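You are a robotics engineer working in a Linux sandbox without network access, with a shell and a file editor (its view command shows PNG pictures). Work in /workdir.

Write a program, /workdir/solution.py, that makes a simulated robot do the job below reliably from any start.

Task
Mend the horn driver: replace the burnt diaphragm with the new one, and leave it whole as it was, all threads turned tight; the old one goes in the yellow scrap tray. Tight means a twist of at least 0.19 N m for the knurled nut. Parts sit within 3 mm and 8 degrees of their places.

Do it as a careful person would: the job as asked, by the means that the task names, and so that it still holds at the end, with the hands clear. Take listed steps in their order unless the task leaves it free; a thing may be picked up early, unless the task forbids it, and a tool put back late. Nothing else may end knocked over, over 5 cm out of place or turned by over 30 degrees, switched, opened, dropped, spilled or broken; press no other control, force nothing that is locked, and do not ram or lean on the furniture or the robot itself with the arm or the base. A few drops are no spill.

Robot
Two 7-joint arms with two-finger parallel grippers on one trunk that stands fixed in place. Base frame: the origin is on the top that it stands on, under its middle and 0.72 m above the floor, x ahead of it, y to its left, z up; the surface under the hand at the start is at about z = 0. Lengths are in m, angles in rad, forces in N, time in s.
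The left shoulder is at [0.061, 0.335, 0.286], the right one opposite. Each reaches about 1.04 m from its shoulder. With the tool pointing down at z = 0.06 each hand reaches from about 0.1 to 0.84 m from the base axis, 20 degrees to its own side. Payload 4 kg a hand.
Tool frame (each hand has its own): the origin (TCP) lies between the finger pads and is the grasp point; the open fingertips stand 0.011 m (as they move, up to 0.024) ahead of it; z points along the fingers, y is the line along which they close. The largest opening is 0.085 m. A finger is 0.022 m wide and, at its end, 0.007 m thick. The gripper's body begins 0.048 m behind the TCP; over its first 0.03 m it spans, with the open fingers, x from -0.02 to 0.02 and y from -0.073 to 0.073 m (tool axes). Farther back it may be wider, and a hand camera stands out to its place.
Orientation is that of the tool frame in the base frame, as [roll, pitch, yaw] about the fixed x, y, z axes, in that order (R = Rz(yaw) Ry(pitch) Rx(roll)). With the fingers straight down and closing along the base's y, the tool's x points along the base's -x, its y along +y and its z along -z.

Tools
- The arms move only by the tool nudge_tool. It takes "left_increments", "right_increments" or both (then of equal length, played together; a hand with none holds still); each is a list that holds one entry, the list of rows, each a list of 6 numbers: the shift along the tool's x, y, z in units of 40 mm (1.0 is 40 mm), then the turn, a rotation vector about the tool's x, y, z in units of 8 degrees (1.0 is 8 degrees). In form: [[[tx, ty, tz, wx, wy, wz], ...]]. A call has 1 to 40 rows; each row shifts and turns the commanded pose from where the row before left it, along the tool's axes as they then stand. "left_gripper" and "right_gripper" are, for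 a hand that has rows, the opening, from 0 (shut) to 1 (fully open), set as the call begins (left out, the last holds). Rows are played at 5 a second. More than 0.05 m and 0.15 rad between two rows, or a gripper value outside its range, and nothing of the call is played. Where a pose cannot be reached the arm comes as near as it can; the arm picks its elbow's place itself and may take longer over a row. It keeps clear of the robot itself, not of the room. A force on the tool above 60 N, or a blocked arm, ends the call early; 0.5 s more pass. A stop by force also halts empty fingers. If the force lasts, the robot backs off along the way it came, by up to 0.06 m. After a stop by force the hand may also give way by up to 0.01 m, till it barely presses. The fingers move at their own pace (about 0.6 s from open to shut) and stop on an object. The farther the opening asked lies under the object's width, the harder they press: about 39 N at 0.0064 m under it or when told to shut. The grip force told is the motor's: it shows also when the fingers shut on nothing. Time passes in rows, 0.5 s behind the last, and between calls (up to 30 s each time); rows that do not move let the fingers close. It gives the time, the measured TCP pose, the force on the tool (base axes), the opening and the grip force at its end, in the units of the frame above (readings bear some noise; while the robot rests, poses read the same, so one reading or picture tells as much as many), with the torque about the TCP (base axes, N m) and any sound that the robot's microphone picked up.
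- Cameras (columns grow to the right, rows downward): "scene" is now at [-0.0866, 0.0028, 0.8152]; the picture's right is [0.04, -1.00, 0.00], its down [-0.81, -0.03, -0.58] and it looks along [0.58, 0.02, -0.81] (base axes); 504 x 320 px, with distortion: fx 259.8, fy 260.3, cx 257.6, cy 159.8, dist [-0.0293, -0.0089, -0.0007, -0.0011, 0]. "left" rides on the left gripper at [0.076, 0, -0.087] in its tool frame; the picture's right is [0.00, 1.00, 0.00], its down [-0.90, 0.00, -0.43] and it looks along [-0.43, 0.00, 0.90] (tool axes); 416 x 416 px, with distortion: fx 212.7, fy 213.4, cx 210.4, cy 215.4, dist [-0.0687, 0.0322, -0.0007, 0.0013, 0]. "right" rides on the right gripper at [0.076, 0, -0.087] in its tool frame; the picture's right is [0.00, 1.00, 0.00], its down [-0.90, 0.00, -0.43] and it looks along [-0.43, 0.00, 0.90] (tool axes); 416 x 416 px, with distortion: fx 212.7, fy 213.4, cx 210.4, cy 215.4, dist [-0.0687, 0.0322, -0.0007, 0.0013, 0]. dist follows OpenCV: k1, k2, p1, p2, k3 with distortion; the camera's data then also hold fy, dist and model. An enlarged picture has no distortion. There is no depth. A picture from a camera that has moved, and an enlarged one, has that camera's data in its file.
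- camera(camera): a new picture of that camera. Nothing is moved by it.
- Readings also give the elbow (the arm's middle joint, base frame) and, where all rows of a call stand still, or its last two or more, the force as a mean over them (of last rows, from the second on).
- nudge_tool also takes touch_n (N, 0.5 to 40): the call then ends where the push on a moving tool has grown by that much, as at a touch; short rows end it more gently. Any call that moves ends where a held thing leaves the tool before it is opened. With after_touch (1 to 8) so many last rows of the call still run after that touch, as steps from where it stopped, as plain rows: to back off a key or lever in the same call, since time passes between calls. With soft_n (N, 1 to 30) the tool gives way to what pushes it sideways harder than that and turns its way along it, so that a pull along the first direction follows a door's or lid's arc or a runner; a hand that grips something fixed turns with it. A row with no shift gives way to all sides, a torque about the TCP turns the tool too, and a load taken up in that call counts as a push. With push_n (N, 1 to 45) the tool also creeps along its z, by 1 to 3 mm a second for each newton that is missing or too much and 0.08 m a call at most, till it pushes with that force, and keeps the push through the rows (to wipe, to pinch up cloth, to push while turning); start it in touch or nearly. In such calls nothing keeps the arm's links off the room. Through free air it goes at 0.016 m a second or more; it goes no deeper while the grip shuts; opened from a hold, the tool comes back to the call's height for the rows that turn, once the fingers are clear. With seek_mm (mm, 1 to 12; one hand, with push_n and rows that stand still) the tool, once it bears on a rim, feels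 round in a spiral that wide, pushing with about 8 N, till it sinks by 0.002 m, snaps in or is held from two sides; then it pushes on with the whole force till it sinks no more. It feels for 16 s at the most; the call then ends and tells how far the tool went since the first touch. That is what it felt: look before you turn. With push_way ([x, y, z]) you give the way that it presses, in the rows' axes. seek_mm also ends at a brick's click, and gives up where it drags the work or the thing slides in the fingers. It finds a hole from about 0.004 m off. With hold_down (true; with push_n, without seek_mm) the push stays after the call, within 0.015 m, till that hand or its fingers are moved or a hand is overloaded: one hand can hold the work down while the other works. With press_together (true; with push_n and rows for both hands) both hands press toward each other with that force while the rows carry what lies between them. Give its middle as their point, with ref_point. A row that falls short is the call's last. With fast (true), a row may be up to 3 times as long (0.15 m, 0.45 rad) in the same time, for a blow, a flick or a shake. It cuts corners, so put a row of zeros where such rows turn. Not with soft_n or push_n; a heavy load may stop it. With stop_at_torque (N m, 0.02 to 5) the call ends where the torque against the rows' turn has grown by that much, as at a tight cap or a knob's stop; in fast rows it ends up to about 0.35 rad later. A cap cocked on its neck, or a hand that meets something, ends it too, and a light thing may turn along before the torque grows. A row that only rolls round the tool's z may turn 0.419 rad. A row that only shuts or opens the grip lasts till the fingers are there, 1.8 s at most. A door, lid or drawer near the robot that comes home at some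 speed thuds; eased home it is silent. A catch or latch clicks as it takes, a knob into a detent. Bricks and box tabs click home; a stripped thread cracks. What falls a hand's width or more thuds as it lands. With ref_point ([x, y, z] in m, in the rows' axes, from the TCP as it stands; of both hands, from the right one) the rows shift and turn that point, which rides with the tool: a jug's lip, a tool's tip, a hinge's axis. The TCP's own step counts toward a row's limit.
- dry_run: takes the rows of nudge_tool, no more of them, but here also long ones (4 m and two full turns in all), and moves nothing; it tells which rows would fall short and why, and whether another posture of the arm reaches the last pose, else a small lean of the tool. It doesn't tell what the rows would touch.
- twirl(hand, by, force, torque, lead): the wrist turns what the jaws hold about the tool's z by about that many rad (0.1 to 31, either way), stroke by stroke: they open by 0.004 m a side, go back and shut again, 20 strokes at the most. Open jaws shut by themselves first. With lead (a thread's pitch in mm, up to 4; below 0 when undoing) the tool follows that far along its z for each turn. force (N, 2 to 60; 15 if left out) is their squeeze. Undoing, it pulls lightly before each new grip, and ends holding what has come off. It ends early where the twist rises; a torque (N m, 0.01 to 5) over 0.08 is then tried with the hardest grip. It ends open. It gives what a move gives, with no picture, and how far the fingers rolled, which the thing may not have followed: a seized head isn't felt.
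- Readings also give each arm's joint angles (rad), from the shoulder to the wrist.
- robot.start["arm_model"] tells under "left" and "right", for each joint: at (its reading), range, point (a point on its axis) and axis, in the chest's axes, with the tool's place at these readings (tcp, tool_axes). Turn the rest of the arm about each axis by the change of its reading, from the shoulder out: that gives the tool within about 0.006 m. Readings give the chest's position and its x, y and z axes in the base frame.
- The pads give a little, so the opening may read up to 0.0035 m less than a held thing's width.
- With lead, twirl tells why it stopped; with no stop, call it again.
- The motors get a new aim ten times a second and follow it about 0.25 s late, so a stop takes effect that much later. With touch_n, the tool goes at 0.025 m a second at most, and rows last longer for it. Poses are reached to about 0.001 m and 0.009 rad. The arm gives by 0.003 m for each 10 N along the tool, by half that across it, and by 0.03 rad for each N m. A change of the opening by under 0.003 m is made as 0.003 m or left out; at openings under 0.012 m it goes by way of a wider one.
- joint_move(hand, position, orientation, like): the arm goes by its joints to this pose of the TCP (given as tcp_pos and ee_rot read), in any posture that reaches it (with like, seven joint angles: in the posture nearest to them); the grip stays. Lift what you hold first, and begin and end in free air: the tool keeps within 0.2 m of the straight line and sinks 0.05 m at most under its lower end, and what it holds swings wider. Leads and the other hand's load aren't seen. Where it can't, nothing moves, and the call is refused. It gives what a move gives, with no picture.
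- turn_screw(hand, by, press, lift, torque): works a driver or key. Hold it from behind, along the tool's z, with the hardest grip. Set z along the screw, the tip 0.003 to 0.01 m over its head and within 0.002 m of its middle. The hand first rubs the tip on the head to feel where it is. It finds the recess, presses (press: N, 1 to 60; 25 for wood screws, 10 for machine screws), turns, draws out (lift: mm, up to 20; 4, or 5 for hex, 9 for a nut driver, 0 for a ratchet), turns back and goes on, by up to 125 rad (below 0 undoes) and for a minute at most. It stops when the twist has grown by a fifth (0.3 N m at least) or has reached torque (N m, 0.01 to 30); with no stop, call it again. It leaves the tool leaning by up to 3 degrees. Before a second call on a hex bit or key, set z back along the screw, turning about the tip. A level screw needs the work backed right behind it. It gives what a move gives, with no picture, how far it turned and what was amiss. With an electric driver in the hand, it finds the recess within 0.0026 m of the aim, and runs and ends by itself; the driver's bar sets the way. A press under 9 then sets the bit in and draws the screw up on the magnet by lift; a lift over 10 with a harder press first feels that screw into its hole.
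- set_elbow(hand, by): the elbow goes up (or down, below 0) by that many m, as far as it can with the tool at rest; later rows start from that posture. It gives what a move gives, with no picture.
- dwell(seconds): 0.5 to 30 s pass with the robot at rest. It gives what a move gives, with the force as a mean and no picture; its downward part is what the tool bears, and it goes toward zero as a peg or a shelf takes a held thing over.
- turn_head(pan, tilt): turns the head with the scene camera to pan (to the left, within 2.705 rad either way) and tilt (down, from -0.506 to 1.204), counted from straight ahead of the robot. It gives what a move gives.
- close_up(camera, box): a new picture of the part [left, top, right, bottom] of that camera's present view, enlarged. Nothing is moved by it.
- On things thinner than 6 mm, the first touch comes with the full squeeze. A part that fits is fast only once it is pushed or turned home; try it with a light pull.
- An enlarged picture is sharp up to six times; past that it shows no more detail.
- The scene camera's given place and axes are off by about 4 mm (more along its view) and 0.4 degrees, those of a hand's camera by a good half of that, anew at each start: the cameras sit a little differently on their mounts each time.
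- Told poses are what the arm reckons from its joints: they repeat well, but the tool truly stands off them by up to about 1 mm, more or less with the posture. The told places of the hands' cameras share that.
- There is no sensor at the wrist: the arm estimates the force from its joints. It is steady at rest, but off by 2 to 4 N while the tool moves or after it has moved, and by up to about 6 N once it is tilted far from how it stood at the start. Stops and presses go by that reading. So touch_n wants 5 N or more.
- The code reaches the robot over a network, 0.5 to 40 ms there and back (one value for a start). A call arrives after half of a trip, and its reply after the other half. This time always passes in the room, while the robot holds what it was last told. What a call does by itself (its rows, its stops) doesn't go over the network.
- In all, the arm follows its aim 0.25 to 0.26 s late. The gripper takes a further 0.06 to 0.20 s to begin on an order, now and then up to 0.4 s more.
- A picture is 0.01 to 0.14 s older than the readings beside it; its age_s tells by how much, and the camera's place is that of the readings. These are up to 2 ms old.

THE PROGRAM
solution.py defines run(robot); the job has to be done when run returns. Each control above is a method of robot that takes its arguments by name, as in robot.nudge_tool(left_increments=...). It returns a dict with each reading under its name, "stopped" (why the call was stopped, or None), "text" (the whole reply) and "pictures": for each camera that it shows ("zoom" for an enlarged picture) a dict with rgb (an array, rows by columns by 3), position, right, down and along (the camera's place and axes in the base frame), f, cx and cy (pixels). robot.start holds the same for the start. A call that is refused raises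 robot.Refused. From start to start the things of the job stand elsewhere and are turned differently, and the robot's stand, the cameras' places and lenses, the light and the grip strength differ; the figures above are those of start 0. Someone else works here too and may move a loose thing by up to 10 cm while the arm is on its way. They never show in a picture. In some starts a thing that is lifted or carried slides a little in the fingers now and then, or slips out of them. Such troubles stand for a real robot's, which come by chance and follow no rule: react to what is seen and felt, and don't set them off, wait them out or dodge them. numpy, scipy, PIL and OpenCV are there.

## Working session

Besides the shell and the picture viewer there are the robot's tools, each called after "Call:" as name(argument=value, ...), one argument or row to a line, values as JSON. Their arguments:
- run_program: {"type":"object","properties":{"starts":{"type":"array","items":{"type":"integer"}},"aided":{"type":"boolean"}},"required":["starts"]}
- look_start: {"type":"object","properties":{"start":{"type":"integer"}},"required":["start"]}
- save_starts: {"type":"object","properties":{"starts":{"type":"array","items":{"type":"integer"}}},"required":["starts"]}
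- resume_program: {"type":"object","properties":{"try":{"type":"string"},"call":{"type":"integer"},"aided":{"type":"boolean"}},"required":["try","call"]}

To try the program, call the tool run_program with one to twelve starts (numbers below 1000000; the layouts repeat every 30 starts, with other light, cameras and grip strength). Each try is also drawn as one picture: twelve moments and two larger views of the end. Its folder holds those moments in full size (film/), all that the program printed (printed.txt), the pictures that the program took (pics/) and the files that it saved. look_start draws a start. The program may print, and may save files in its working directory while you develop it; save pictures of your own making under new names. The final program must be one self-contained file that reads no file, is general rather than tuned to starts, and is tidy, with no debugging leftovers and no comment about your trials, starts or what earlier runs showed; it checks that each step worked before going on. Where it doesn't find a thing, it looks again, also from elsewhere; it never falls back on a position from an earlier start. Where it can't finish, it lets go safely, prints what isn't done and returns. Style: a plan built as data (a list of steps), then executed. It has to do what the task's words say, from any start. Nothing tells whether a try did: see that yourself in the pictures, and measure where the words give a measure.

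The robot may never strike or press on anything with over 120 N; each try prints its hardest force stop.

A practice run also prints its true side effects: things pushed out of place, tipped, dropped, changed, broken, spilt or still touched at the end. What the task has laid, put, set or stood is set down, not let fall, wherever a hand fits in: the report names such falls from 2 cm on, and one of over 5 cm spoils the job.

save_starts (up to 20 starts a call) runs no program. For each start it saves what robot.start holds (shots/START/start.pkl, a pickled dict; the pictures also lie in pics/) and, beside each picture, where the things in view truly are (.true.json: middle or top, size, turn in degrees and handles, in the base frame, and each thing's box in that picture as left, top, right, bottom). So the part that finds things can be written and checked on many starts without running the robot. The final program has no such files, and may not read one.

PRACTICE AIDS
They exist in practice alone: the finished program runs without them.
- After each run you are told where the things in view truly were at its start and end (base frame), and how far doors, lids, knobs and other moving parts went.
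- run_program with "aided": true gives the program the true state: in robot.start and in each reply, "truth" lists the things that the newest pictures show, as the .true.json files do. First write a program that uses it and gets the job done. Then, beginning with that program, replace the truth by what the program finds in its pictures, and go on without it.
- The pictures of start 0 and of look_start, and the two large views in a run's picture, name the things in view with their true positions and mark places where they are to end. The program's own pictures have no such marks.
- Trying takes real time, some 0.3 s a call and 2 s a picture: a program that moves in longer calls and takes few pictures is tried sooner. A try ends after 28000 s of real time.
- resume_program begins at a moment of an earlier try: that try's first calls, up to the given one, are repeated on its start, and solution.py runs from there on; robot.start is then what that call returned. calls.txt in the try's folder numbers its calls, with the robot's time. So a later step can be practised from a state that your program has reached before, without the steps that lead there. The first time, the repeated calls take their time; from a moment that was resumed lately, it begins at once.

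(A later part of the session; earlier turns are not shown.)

Call:
resume_program(
  try="011_start4",
  call=288,
  aided=true,
)

```text
start 4: the program ran to its end; ended at 714 s after 192 calls; force stops 0; side effects: none; picture: runs/015_start4/film.png
truly, at the start (base frame, m): diaphragm middle [0.227, 0.13, 0.019], turned 45.0 degrees; fibre spacer middle [0.23, -0.015, 0.064], turned -90.0 degrees; driver cover middle [0.23, -0.015, 0.081], turned -90.0 degrees; knurled nut middle [0.23, 0.028, 0.083], turned -90.0 degrees; knurled nut middle [0.23, -0.058, 0.083], turned -90.0 degrees; burnt diaphragm middle [0.23, -0.015, 0.059], turned -90.0 degrees; yellow scrap tray top [0.338, -0.14, 0.016], turned -90.0 degrees; scrap tray middle [0.338, -0.14, 0.024], turned -90.0 degrees; driver leaflet middle [0.586, -0.071, 0.133], turned -89.0 degrees; yellow duster middle [0.401, -0.411, 0.017], its own corners [[0.402, -0.505, 0.001], [0.387, -0.399, 0.001], [0.468, -0.315, 0.001], [0.467, -0.492, 0.001]], 30% lying open; teal t-shirt middle [0.462, 0.362, 0.026], its own corners (two of the hem, then the upper outer ends) [[0.568, 0.31, 0.002], [0.474, 0.405, 0.002], [0.471, 0.374, 0.006], [0.506, 0.273, 0.001]], the middle of its top edge [0.396, 0.377, 0.004], 22% lying open; driver magnet middle [0.23, -0.015, 0.051], turned -90.0 degrees; driver job board middle [0.26, -0.015, 0.006], turned -90.0 degrees
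truly, at the end (base frame, m): diaphragm middle [0.23, -0.016, 0.059], turned 90.0 degrees; fibre spacer middle [0.229, -0.016, 0.064], turned -90.0 degrees; driver cover middle [0.229, -0.016, 0.081], turned -90.0 degrees; knurled nut middle [0.23, 0.027, 0.083], turned -120.0 degrees; knurled nut middle [0.346, 0.145, 0.019], turned 20.0 degrees; burnt diaphragm middle [0.339, -0.141, 0.023], turned -90.0 degrees; yellow scrap tray top [0.338, -0.14, 0.016], turned -90.0 degrees; driver magnet middle [0.23, -0.016, 0.051], turned -90.0 degrees; driver job board middle [0.26, -0.015, 0.006], turned -90.0 degrees; scrap tray middle [0.338, -0.14, 0.024], turned -90.0 degrees; driver leaflet middle [0.586, -0.071, 0.133], turned -89.0 degrees; teal t-shirt middle [0.462, 0.362, 0.026], its own corners (two of the hem, then the upper outer ends) [[0.568, 0.31, 0.002], [0.474, 0.405, 0.002], [0.471, 0.374, 0.006], [0.506, 0.273, 0.001]], the middle of its top edge [0.396, 0.377, 0.004], 22% lying open
finished; real 566
```

```bash
cd /workdir/runs; grep -E 'PEEK|!|TW' 015_start4/log.txt | cut -c1-400
```

```text
#300 470s   ! ['stopped in row 7 (right hand): the force on the tool changed by as much as was asked; the commanded pose now l']
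#301 470s PEEK placed [(-90.0, 0.068), (-87.0, 0.082)] hand 56.4 0.0255
#369 590s PEEK 0 F42.8 before 0.05 after 0.02 dwell -0.02 open 0.18 [(-90.0, 0.068), (-33.0, 0.076)] hand 112.6 0.0307
#374 595s PEEK 0 F42.7 before 0.12 after 0.02 dwell -0.03 open -0.07 [(-90.0, 0.068), (-44.0, 0.076)] hand 101.2 0.0307
#379 599s PEEK 0 F42.8 before -0.09 after 0.02 dwell -0.01 open 0.05 [(-90.0, 0.068), (-55.0, 0.076)] hand 90.1 0.0307
#384 604s PEEK 0 F43.8 before 0.05 after 0.06 dwell -0.01 open -0.01 [(-90.0, 0.068), (-67.0, 0.076)] hand 78.7 0.0307
#389 608s PEEK 0 F42.9 before 0.00 after 0.05 dwell -0.01 open 0.08 [(-90.0, 0.068), (-78.0, 0.076)] hand 67.3 0.0307
#394 613s PEEK 0 F43.0 before 0.07 after 0.15 dwell 0.08 open -0.09 [(-90.0, 0.068), (-89.0, 0.076)] hand 56.2 0.0307
#400 618s PEEK 1 F43.3 before -0.02 after 0.21 dwell 0.07 open -0.07 [(-90.0, 0.068), (-100.0, 0.076)] hand 112.7 0.0307
#405 623s PEEK 1 F42.8 before -0.14 after 0.21 dwell 0.09 open 0.02 [(-90.0, 0.068), (-105.0, 0.076)] hand 101.4 0.0307
#410 628s PEEK 1 F43.2 before 0.04 after 0.23 dwell 0.15 open 0.21 [(-90.0, 0.068), (-105.0, 0.076)] hand 90.3 0.0311
#415 633s PEEK 1 F42.9 before 0.19 after 0.41 dwell 0.13 open -0.02 [(-90.0, 0.068), (-112.0, 0.076)] hand 78.7 0.0311
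#420 637s PEEK 1 F42.9 before 0.00 after 0.37 dwell 0.08 open 0.06 [(-90.0, 0.068), (-115.0, 0.076)] hand 67.4 0.0307
#425 642s PEEK 1 F43.1 before 0.15 after 0.13 dwell 0.04 open -0.01 [(-90.0, 0.068), (-115.0, 0.076)] hand 56.4 0.0314
#431 648s PEEK 2 F43.1 before 0.23 after 0.36 dwell 0.22 open 0.07 [(-90.0, 0.068), (-116.0, 0.076)] hand 101.2 0.0314
#436 652s PEEK 2 F43.2 before 0.16 after 0.05 dwell 0.03 open 0.01 [(-90.0, 0.068), (-117.0, 0.076)] hand 78.9 0.0311
#441 658s PEEK 2 F42.3 before 0.02 after -0.10 dwell -0.07 open 0.22 [(-90.0, 0.068), (-117.0, 0.076)] hand 56.4 0.0314
#447 664s PEEK 3 F43.8 before 0.14 after 0.47 dwell 0.38 open 0.17 [(-90.0, 0.068), (-118.0, 0.076)] hand 101.3 0.0311
#452 669s PEEK 3 F43.4 before 0.12 after 0.19 dwell 0.10 open -0.03 [(-90.0, 0.068), (-118.0, 0.076)] hand 78.9 0.0311
#457 673s PEEK 3 F43.6 before -0.07 after 0.11 dwell 0.14 open 0.01 [(-90.0, 0.068), (-118.0, 0.076)] hand 56.1 0.0314
#460 678s   ! ['stopped in row 2 (right hand): the torque grew by the amount asked; the commanded pose is now the measured one']
#461 678s PEEK 0.3 [(-90.0, 0.068), (-118.0, 0.076)] hand 121.2 0.0259
#464 682s   ! ['stopped in row 5 (right hand): the torque grew by the amount asked; the commanded pose is now the measured one']
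#465 682s PEEK 0.4 [(-90.0, 0.068), (-118.0, 0.076)] hand 102.1 0.0255
#468 686s   ! ['stopped in row 5 (right hand): the torque grew by the amount asked; the commanded pose is now the measured one']
#469 686s PEEK 0.5 [(-90.0, 0.068), (-118.0, 0.076)] hand 103.6 0.0252
#473 692s PEEK 0.6 [(-90.0, 0.068), (-119.0, 0.076)] hand 57.1 0.0259
#477 699s PEEK 0.8 [(-90.0, 0.068), (-120.0, 0.076)] hand 57.0 0.0259
#479 714s   ! ['fingers rolled: 0.209', 'strokes: 2', 'stopped: the twist at the wrist rose to the torque asked for']
#479 714s TW ['clock: 714.3', 'head pan, tilt: [0.002, 0.951]', 'fingers rolled: 0.209', 'strokes: 2', 'stopped: the twist at the wrist rose to the torque asked for']
#480 714s PEEK twirl [(-90.0, 0.068), (-120.0, 0.076)] hand 76.0 0.0392
```

```bash
cd /workdir/dev && wc -l *.py && cat p1.py
```

```text
   10 build.py
   21 e1.py
   25 e2.py
   22 e3.py
   56 e4.py
   83 harness.py
   49 lib0.py
   27 lib1.py
  542 p1.py
  486 p2.py
   16 t1.py
   28 t2.py
   45 t3.py
   22 t4.py
   13 t5.py
    7 t6.py
   26 t7.py
   15 v0.py
  127 vis.py
    7 x1.py
   27 x2.py
   20 x3.py
 1674 total
"""Mend the horn driver: take it apart, scrap the burnt diaphragm, rebuild it with the new one.

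One hand does the work. Its camera is calibrated on the driver's nuts; after that each part is
measured where it lies, again in the fingers, and once more where it has been put.
Lengths are in metres. A part's frame lies in the middle of its top face, with x along its length.
"""
import cv2
import numpy as np
from scipy.ndimage import gaussian_filter1d
from scipy.spatial.transform import Rotation

MM = 1e-3
UP = np.array([0.0, 0.0, 1.0])

# The driver's dimensions. Heights count from the top of the tightened nuts.
STUD_OFFSET = 43 * MM
STUD_TIP = -1 * MM
MAGNET_TOP = -38 * MM
MAT = -78 * MM
BOARD_THICKNESS = 12 * MM
MAGNET_RADIUS = 61 * MM
TRAY_DEPTH = 20 * MM
PITCH = 1 * MM
THREAD_LENGTH = 6 * MM

# Heights of the TCP, counted in the same way.
OVERVIEW = 0.24
CARRY = 0.045
INSPECT = 0.028

SHOULDER = np.array([0.061, 0.335])
EASY_REACH = (0.32, 0.65)   # from the shoulder; nearer, the elbow swings far out
FULL_GAP = 85 * MM
SQUEEZE = 8 * MM            # how far under a part's width the fingers are told to close
RELEASE = 5 * MM            # how far over its width they open to let it go
NUT_GRIP = 11 * MM          # how far down a nut's side the fingertips reach
HALF_STROKE = 0.59          # rad; any farther and a finger meets the cover's boss
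ATTEMPTS = 5
FAIR_FIT = 0.55             # share of a contour on edges that will do if the colour is right too
SURE_FIT = 0.72             # share that will do whatever the colour

# How far a fit may stray from its guess: shift along, then turn about, x, y and z.
FREE = (0.02, 0.02, 0.01, 0.2, 0.2, 0.3)
LEVEL = (0.02, 0.02, 0.01, 1e-6, 1e-6, 0.3)


class Trouble(Exception):
    """A step did not work out; it may be tried again."""


# ---------------------------------------------------------------- geometry

def turn(vector):
    return Rotation.from_rotvec(vector).as_matrix()


def turn_vector(matrix):
    return Rotation.from_matrix(matrix).as_rotvec()


def wrap(angle):
    return (angle + np.pi) % (2 * np.pi) - np.pi


class Pose:
    """A frame: its origin, and its axes as the columns of a matrix."""

    def __init__(self, at, axes=np.eye(3)):
        self.at, self.axes = np.array(at, float), np.array(axes, float)

    def __call__(self, points):
        return np.asarray(points) @ self.axes.T + self.at

    def __matmul__(self, other):
        return Pose(self(other.at), self.axes @ other.axes)

    def inverse(self):
        return Pose(-self.at @ self.axes, self.axes.T)

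    def nudged(self, change):
        return Pose(self.at + change[:3], turn(change[3:6]) @ self.axes)

    def change_to(self, other):
        return np.r_[other.at - self.at, turn_vector(other.axes @ self.axes.T)]

    def raised(self, by):
        return Pose(self.at + UP * by, self.axes)

    def at_height(self, z):
        return self.raised(z - self.at[2])

    def spun(self, angle):
        return Pose(self.at, turn(UP * angle) @ self.axes)

    def spun_about(self, other, angle):
        return Pose(other.at + turn(UP * angle) @ (self.at - other.at), self.spun(angle).axes)

    def levelled(self):
        return Pose(self.at).spun(self.yaw)

    def apart(self, other):
        return np.linalg.norm((other.at - self.at)[:2])

    @property
    def yaw(self):
        return np.arctan2(self.axes[1, 0], self.axes[0, 0])

    @property
    def tilt(self):
        return np.arccos(min(1.0, abs(self.axes[2, 2])))


def pointing_down(height, along=0.0):
    """The tool over a frame's origin, fingers towards it, camera on the side of its x."""
    return Pose((along, 0, height), np.diag([1.0, -1.0, -1.0]))


# ---------------------------------------------------------------- shapes
# A contour has one row for each point: its place, then the direction that leads off the face.

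def ring(radius, at=(0, 0, 0), count=32, hole=False):
    angle = np.arange(count) * 2 * np.pi / count
    way = np.column_stack([np.cos(angle), np.sin(angle), np.zeros(count)])
    return np.hstack([way * radius + at, -way if hole else way])


def polygon(corners, z=0.0):
    rows = []
    for a, b in zip(corners, np.roll(corners, -1, 0)):
        length = np.linalg.norm(b - a)
        count = max(1, round(length / (2 * MM)))
        way = np.array([b[1] - a[1], a[0] - b[0], 0]) / length
        rows += [np.r_[a + (b - a) * (i + 0.5) / count, z, way] for i in range(count)]
    return np.array(rows)


def oblong(half_x, half_y, at=(0, 0, 0)):
    corners = np.array([[1, 1], [-1, 1], [-1, -1], [1, -1]]) * [half_x, half_y]
    return polygon(corners + at[:2], at[2])


def at_studs(contour):
    return np.vstack([contour + [side * STUD_OFFSET, 0, 0, 0, 0, 0] for side in (-1, 1)])


def flange():
    quarter = MM * np.array([(55.6, 0), (55.3, 4.6), (53.6, 8.9), (49.6, 12.9), (41.6, 17.05),
                             (31.3, 20.95), (22.2, 23.7), (14.1, 25.25), (7.3, 25.7), (0, 25.8)])
    half = np.vstack([quarter, (quarter * [-1, 1])[-2:0:-1]])
    return polygon(np.vstack([half, -half]))


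def outside(contour, pose, points):
    """How far points lie outside a convex contour at a pose, seen from above; below 0 inside."""
    contour = contour[::1 + len(contour) // 40]
    rim, ways = pose(contour[:, :3])[:, :2], (contour[:, 3:] @ pose.axes.T)[:, :2]
    return (np.asarray(points)[..., :2] @ ways.T - np.sum(rim * ways, 1)).max(-1)


class Shape:
    """A kind of part: its rim, the other edges of its face, its thickness and its colour.

    The colour is a range of log(red / green) and a range of log(green / blue).
    """

    def __init__(self, rim, details, thickness, redness, yellowness, is_round=False):
        self.rim, self.contour = rim, np.vstack([rim, *details])
        self.thickness, self.is_round = thickness, is_round
        self.colour = np.array([redness, yellowness])
        self.radius = np.linalg.norm(rim[:, :2], axis=1).max()
        self.width = np.ptp(rim[:, 1])
        self.spins = np.linspace(0, 2 * np.pi, 12 if is_round else 2, endpoint=False)

    def band(self, offset):
        return self.rim[:, :3] + self.rim[:, 3:] * offset

    def tint(self, rgb):
        """How well colours agree with this shape's, from 0 to 1."""
        ratios = -np.diff(np.log(rgb + 4.0), axis=-1)
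        beyond = np.maximum(self.colour[:, 0] - ratios, ratios - self.colour[:, 1]).max(-1)
        return np.clip(1 - beyond / 0.12, 0, 1)


HOLES = at_studs(ring(3.55 * MM, hole=True))
BORE = ring(3.33 * MM, hole=True)
NUT_RIM = ring(12.95 * MM, count=48)
STUD_TIPS = at_studs(ring(2.03 * MM, (0, 0, STUD_TIP)))
MAGNET = ring(MAGNET_RADIUS)
GRILLE = [oblong(14 * MM, 1 * MM, (0, y * MM, 5 * MM)) for y in (-8, 0, 8)]

NUT = Shape(NUT_RIM, [BORE], 14 * MM, (-0.1, 0.7), (0.45, 2.5), is_round=True)
COVER = Shape(flange(), [HOLES], 8 * MM, (-0.05, 0.32), (0.05, 0.8))
SPACER = Shape(flange(), [HOLES, ring(19.1 * MM, hole=True)], 8 * MM, (0.7, 2.5), (-0.3, 0.45))
BURNT = Shape(flange(), [HOLES], 8 * MM, (0.38, 1.0), (-0.1, 0.55))
NEW = Shape(flange(), [HOLES], 8 * MM, (-1.2, 0.0), (-1.2, -0.2))
TRAY = Shape(oblong(74.5 * MM, 47 * MM), [], 24 * MM, (0.0, 0.5), (0.7, 3.0))
DRIVER = Shape(at_studs(NUT_RIM), [at_studs(BORE), ring(20 * MM, (0, 0, 4 * MM)), *GRILLE],
               -MAT, (-0.1, 0.7), (0.45, 2.5))


# ---------------------------------------------------------------- vision

class View:
    """A picture with its camera. The mount is the camera's shift and turn from its told place."""

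    def __init__(self, picture, mount):
        self.rgb = np.asarray(picture["rgb"], np.float32)
        axes = np.column_stack([picture[key] for key in ("right", "down", "along")])
        self.told = Pose(picture["position"], turn(turn_vector(axes)))
        self.focal = np.array([picture["f"], picture.get("fy", picture["f"])])
        self.middle = np.array([picture["cx"], picture["cy"]])
        self.size = np.array(self.rgb.shape[1::-1])
        self.dist = picture.get("dist")
        self.remount(mount)

    def remount(self, mount):
        self.pose = self.told @ Pose(mount[:3], turn(mount[3:]))

    def project(self, points):
        local = (np.asarray(points) - self.pose.at) @ self.pose.axes
        flat = local[..., :2] / np.maximum(local[..., 2:], MM)
        if self.dist is not None:
            k1, k2, p1, p2, k3 = self.dist
            x, y = np.moveaxis(np.clip(flat, -1.3, 1.3), -1, 0)
            r2 = x * x + y * y
            radial = 1 + r2 * (k1 + r2 * (k2 + r2 * k3))
            flat = np.stack([x * radial + 2 * p1 * x * y + p2 * (r2 + 2 * x * x),
                             y * radial + 2 * p2 * x * y + p1 * (r2 + 2 * y * y)], -1)
        return flat * self.focal + self.middle

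    def shows(self, pixels):
        return np.all((pixels >= 1) & (pixels <= self.size - 2), axis=-1)

    def colours(self, pixels):
        return cv2.remap(self.rgb, np.float32(pixels), None, cv2.INTER_LINEAR,
                         borderMode=cv2.BORDER_REPLICATE)

    def flattened(self, frame, half, cell):
        """The picture redrawn on a frame's plane: colours, what is in view, and the grid."""
        count = int(half / cell)
        x, y = np.meshgrid(*[np.arange(-count, count + 1) * cell] * 2)
        grid = np.dstack([x, y, np.zeros_like(x)])
        pixels = self.project(frame(grid))
        return self.colours(pixels), self.shows(pixels), grid


class Edges:
    """For each point of a contour, the first clear edge met on the way out from the face."""

    def __init__(self, view, pose, contour, reach):
        points, ways = pose(contour[:, :3]), contour[:, 3:] @ pose.axes.T
        pixels = view.project(points)
        along = view.project(points + np.cross(pose.axes[:, 2], ways) * MM) - pixels
        along /= np.linalg.norm(along, axis=1, keepdims=True) + 1e-9
        normal = along[:, ::-1] * [1, -1]
        outward = np.sum((view.project(points + ways * MM) - pixels) * normal, 1)
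        normal *= np.sign(outward)[:, None]
        self.scale = float(np.median(np.abs(outward))) / MM
        self.span = float(np.clip(reach * self.scale, 2.0, 80.0))

        steps = np.arange(-self.span - 2, self.span + 2.01, 0.5)
        line = pixels[:, None] + normal[:, None] * steps[None, :, None]
        profile = np.mean([view.colours(line + along[:, None] * side)
                           for side in (-1.5, -0.5, 0.5, 1.5)], axis=0)
        slope = 2 * np.linalg.norm(gaussian_filter1d(profile, 1.6, axis=1, order=1), axis=2)
        inner = slope[:, 1:-1] * (np.abs(steps[1:-1]) <= self.span)
        peaks = (inner >= slope[:, :-2]) & (inner > slope[:, 2:])
        peaks &= inner > np.maximum(0.3 * inner.max(1, keepdims=True), 4.0)
        first = peaks.argmax(1) + 1
        a, b, c = (slope[np.arange(len(first)), first + k] for k in (-1, 0, 1))
        offset = steps[first] + 0.25 * (a - c) / np.minimum(a - 2 * b + c, -1e-6)

        shown = view.shows(pixels)
        found = peaks.any(1) & shown
        self.view, self.shown = view, shown.sum()
        self.points, self.normal = contour[found, :3], normal[found]
        self.pixels = (pixels + normal * offset[:, None])[found]

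    def misses(self, pose):
        return np.sum((self.view.project(pose(self.points)) - self.pixels) * self.normal, 1)


def solve(misses, start, spread, width):
    """Least squares that discounts misses over the width and keeps the unknowns near zero."""
    x, spread = np.array(start, float), np.asarray(spread)
    for _ in range(4):
        now = misses(x)
        slopes = np.column_stack([(misses(x + 1e-5 * way) - now) / 1e-5 for way in np.eye(len(x))])
        weight = 1 / (1 + (now / width) ** 2) ** 2
        normal = slopes.T @ (slopes * weight[:, None]) + np.diag(spread ** -2.0)
        x -= np.linalg.solve(normal, slopes.T @ (weight * now) + x / spread ** 2)
    return x


def fit(view, contour, guess, spread, reaches=(5, 3, 2, 1, 0.6, 0.35)):
    """Draw a contour onto a picture's edges, looking ever fewer mm around it.

    Gives the pose and the share of the contour that lies on edges.
    """
    change = np.zeros(6)
    for reach in reaches:
        edges = Edges(view, guess.nudged(change), contour, reach * MM)
        change = solve(lambda x: edges.misses(guess.nudged(x)), change, spread, 0.6 * edges.span)
    pose = guess.nudged(change)
    hits = np.sum(np.abs(edges.misses(pose)) < max(0.9, 0.3 * MM * edges.scale))
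    return pose, hits / max(edges.shown, 0.7 * len(contour))


def edge_field(rgb):
    """Edge directions as doubled angles, of length near 1 where the edge is clear."""
    smooth = cv2.GaussianBlur(rgb, (0, 0), 0.8)
    gy, gx = np.gradient(smooth, axis=(0, 1))
    xx, yy, xy = (cv2.GaussianBlur(product.sum(2), (0, 0), 1.0)
                  for product in (gx * gx, gy * gy, gx * gy))
    return np.dstack([xx - yy, 2 * xy]) / (xx + yy + 30.0)[..., None]


def candidates(view, shape, frame, radius, swing=np.pi / 2, count=2):
    """The likeliest poses of a shape on a frame's plane, within a radius of its origin."""
    cell = 1.5 * MM
    margin = int((shape.radius + 6 * MM) / cell) + 1
    rgb, shown, grid = view.flattened(frame, radius + (margin + 1) * cell, cell)
    field = np.float32(np.dstack([edge_field(rgb), shape.tint(rgb)]) * shown[..., None])
    sight = frame.inverse()(view.pose.at)
    points = shape.contour[:, :3] - shape.contour[:, 2:3] * sight / sight[2]
    ways = np.arctan2(shape.contour[:, 4], shape.contour[:, 3])
    angles = [0.0] if shape.is_round else np.linspace(-swing, swing, 2 * int(swing / 0.085) + 1)
    scores = []
    for angle in angles:
        template = np.zeros((2 * margin + 1, 2 * margin + 1, 3), np.float32)
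        for where, layer, value in ((points, 0, 0.65 * np.cos(2 * (ways + angle))),
                                    (points, 1, 0.65 * np.sin(2 * (ways + angle))),
                                    (shape.band(-4 * MM), 2, 0.35), (shape.band(5 * MM), 2, -0.2)):
            x, y, _ = np.rint(where @ turn(UP * angle).T / cell).astype(int).T + margin
            np.add.at(template[..., layer], (y, x), value / len(where))
        scores.append(cv2.matchTemplate(field, template, cv2.TM_CCORR))
    best, which = np.max(scores, 0), np.argmax(scores, 0)
    poses = []
    for _ in range(count):
        _, score, _, (x, y) = cv2.minMaxLoc(best)
        if score > 0.2:
            poses.append(frame @ Pose(grid[y + margin, x + margin]).spun(angles[which[y, x]]))
        cv2.circle(best, (x, y), 12, 0.0, -1)
    return poses


def measure(view, shape, guess, radius, swing=np.pi / 2, spread=FREE, by_colour=False):
    """The pose of a shape that lies near the guess, level or leaning; None if it isn't there."""
    leans = [(0, 0, 0)]
    if spread is FREE:
        leans += [(0, 0.4, 0), (0, -0.4, 0), (0.4, 0, 0), (-0.4, 0, 0)]
    best, best_share = None, FAIR_FIT
    for lean in leans:
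        for start in candidates(view, shape, guess @ Pose((0, 0, 0), turn(lean)), radius, swing):
            pose, share = fit(view, shape.contour, start, spread)
            face = view.colours(view.project(pose(shape.band(-4 * MM)))[None])
            coloured = shape.tint(face).mean() > 0.4
            if share > SURE_FIT and (coloured or not by_colour):
                return pose
            if share > best_share and coloured:
                best, best_share = pose, share
    return best


def outlines(mask):
    return cv2.findContours(mask, cv2.RETR_EXTERNAL, cv2.CHAIN_APPROX_SIMPLE)[0]


def measure_tray(view, frame):
    """The tray's pose on the plane of its rim, from its yellow patch; None if it isn't seen."""
    rgb, shown, grid = view.flattened(frame, 0.33, MM)
    yellowness = np.log((rgb[..., 1] + 4) / (rgb[..., 2] + 4)) * shown
    disc = cv2.getStructuringElement(cv2.MORPH_ELLIPSE, (37, 37))
    for least in (0.65, 0.8, 0.5, 1.0):
        patch = cv2.morphologyEx(np.uint8(yellowness > least), cv2.MORPH_CLOSE, np.ones((5, 5), np.uint8))
        patch = cv2.drawContours(patch, outlines(patch), -1, 1, cv2.FILLED)
        for outline in outlines(cv2.morphologyEx(patch, cv2.MORPH_OPEN, disc)):
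            x, y = outline[:, 0].T
            middle, sides, angle = cv2.minAreaRect(np.float32(grid[y, x, :2]))
            excess = np.array([max(sides), min(sides)]) - np.ptp(TRAY.rim[:, :2], axis=0)
            if np.all((excess > -5 * MM) & (excess < 15 * MM)):
                pose = frame @ Pose((*middle, 0)).spun(np.radians(angle + 90 * (sides[0] < sides[1])))
                seen_walls = excess * np.clip(pose.inverse()(view.pose.at)[:2] / 0.12, -1, 1)
                return pose @ Pose((*(-seen_walls / 2), 0))
    return None


def measure_mat(view, frame):
    """The outline of the even patch around the magnet, in the frame of the magnet's foot."""
    rgb, shown, grid = view.flattened(frame, 0.23, 2 * MM)
    shade = cv2.GaussianBlur(np.log(rgb + 10.0), (0, 0), 1.0)
    slope = np.hypot(*np.gradient(shade, axis=(0, 1))).max(2)
    distance = np.linalg.norm(grid, axis=2) - MAGNET_RADIUS
    collar = (distance > 12 * MM) & (distance < 90 * MM) & (np.abs(grid[..., 1]) < 80 * MM) & shown
    off = shade - np.median(shade[collar], axis=0)
    bare = (shown & (slope < 0.035) & (distance > 12 * MM)
            & (np.ptp(off, axis=2) < 0.22) & (np.abs(off.mean(2)) < 0.6))
    bare = cv2.morphologyEx(np.uint8(bare), cv2.MORPH_OPEN, np.ones((5, 5), np.uint8))
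    labels = cv2.connectedComponents(bare, connectivity=4)[1]
    near = np.flatnonzero(np.bincount(labels[collar]) > 0.04 * collar.sum())
    points = grid[np.isin(labels, near[near > 0])]
    if len(points) < 5000:
        raise Trouble("no bare mat is seen around the driver")
    low, high = points.min(0), points.max(0)
    return oblong(*(high - low)[:2] / 2, (low + high) / 2)


class Eye:
    """One of the robot's cameras, on the head or on a hand."""

    def __init__(self, robot, name, hand=None):
        self.robot, self.name, self.hand = robot, name, hand
        self.mount = np.zeros(6)
        self.finder = self.whole()
        self.offset = hand.pose.inverse() @ self.finder.told if hand else None

    def whole(self):
        return View(self.robot.camera(camera=self.name)["pictures"][self.name], self.mount)

    def close_up(self, frame, radius):
        """An enlarged picture of a disc around a frame's origin."""
        finder = self.finder
        if self.hand:
            finder.told = self.hand.pose @ self.offset
            finder.remount(self.mount)
        pixels = np.clip(finder.project(frame(ring(radius)[:, :3])), 0, finder.size)
        low, high = pixels.min(0), pixels.max(0)
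        half = finder.size / 2 * np.clip(np.max((high - low) / finder.size), 1 / 6, 0.95)
        middle = np.clip((low + high) / 2, half, finder.size - half)
        box = [int(round(value)) for value in np.r_[middle - half, middle + half]]
        return View(self.robot.close_up(camera=self.name, box=box)["pictures"]["zoom"], self.mount)


# ---------------------------------------------------------------- motion

def fingertips(gap):
    """How far the fingertips stand ahead of the TCP at an opening."""
    return MM * np.interp(gap / MM, (0, 26, 40, 52, 64, 85), (24.2, 24, 22.6, 20.5, 17.9, 11))


def gripper_outline(width):
    """Points on the outside of the fingers and their links, opened for a part of that width."""
    back = np.array([0, 15, 30, 40, 53, 70, 85])
    half_x = MM * np.interp(back, (0, 30, 53), (11, 13, 20))
    half_y = MM * np.interp(back, (0, 30, 53, 85), (12, 19, 38, 47)) + width / 2
    return np.vstack([np.column_stack([x * half_x, y * half_y, fingertips(width) - back * MM])
                      for x in (-1, 0, 1) for y in (-1, 1)])


class Hand:
    """One arm. Rows count from the commanded pose, which the aim keeps track of."""

    def __init__(self, robot, side):
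        self.robot, self.side = robot, side
        self.sign = 1 if side == "left" else -1
        self.read(robot.start)
        self.aim = self.pose

    def read(self, reply):
        def reading(name):
            return np.array(reply[f"{self.side}_{name}"], float)
        axes = Rotation.from_euler("xyz", reading("ee_rot")).as_matrix()
        self.pose = Pose(reading("tcp_pos"), axes)
        self.gap = float(reading("finger_gap"))
        self.force, self.torque = reading("ft_force"), reading("wrist_torque")
        self.wrist = -self.sign * reading("joint angles")[6]

    def bearing(self, pose):
        x, y = pose.at[:2] - SHOULDER * [1, self.sign]
        return np.arctan2(y, x)

    def strain(self, points):
        """How far points lie outside the ring that the arm reaches with ease."""
        distance = np.linalg.norm(points[..., :2] - SHOULDER * [1, self.sign], axis=-1)
        return np.abs(distance - np.clip(distance, *EASY_REACH))

    def wrist_at(self, pose):
        """About where the last joint stands at a pose; it can't pass half a turn."""
        return wrap(pose.yaw - self.bearing(pose))

    def play(self, rows, gap=None, **stops):
        """Play rows of metres and radians. Tells whether all of them ran."""
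        units = np.repeat([40 * MM, np.radians(8)], 3)
        for first in range(0, len(rows), 40):
            order = {f"{self.side}_increments": [np.round(rows[first:first + 40] / units, 6).tolist()]}
            if gap is not None:
                order[f"{self.side}_gripper"] = min(1.0, float(gap / FULL_GAP))
            reply = self.robot.nudge_tool(**order, **stops)
            self.read(reply)
            if reply["stopped"]:
                return False
        return True

    def move(self, *targets, gap=None, pace=35 * MM, rate=0.14, rest=0, trust=0.35, **stops):
        """Set the fingers, then go straight from target to target. Tells whether it got there.

        The trust is how far the aim is drawn to the measured pose afterwards; 0 suits contact.
        """
        rows = [] if gap is None else [np.zeros(6)]
        here = self.aim
        wrist = self.wrist + wrap(self.wrist_at(here) - self.wrist)
        for target in targets:
            start = here
            spin = self.wrist_at(target) + self.bearing(target) - wrist - self.bearing(start)
            if abs(wrap(spin)) < 0.2 and abs(wrist) > 2.8 and abs(self.wrist_at(target)) > 2.8:
                spin = wrap(spin)
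            wrist += spin - self.bearing(target) + self.bearing(start)
            change = start.spun(spin).change_to(target)
            count = int(np.ceil(max(np.linalg.norm(change[:3]) / pace,
                                    (abs(spin) + np.linalg.norm(change[3:])) / rate, 1)))
            for share in np.arange(1, count + 1) / count:
                there = start.spun(spin * share).nudged(change * share)
                step, here = here.inverse() @ there, there
                rows.append(np.r_[step.at, turn_vector(step.axes)])
        if rate > 0.15:
            stops["fast"] = True
        arrived = self.play(np.array(rows + [np.zeros(6)] * rest), gap, **stops)
        slip = here.change_to(self.pose)
        astray = np.linalg.norm(slip[:3]) > 5 * MM or np.linalg.norm(slip[3:]) > 0.08
        self.aim = here.nudged(slip * trust) if arrived else self.pose
        return arrived and not astray

    def grip(self, gap):
        self.play(np.zeros((1, 6)), gap)

    def settle_at(self, target, tolerance=0.4 * MM):
        """Go to a pose in free air and trim until the tool stands there closely."""
        for _ in range(5):
            self.move(target, pace=10 * MM, trust=0.6)
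            off = self.pose.change_to(target)
            if np.hypot(*off[:2]) + 0.5 * STUD_OFFSET * abs(off[5]) < tolerance:
                break

    def feel(self, target, force=7.0, pace=4 * MM):
        """Go towards a pose until something is touched. Gives the distance that was left."""
        way = target.at - self.aim.at
        way /= np.linalg.norm(way) + 1e-9
        arrived = self.move(target, pace=pace, trust=0.0, touch_n=force)
        left = float((target.at - self.pose.at) @ way)
        if not arrived:
            self.aim = Pose(target.at - way * left, target.axes)
        return left
```

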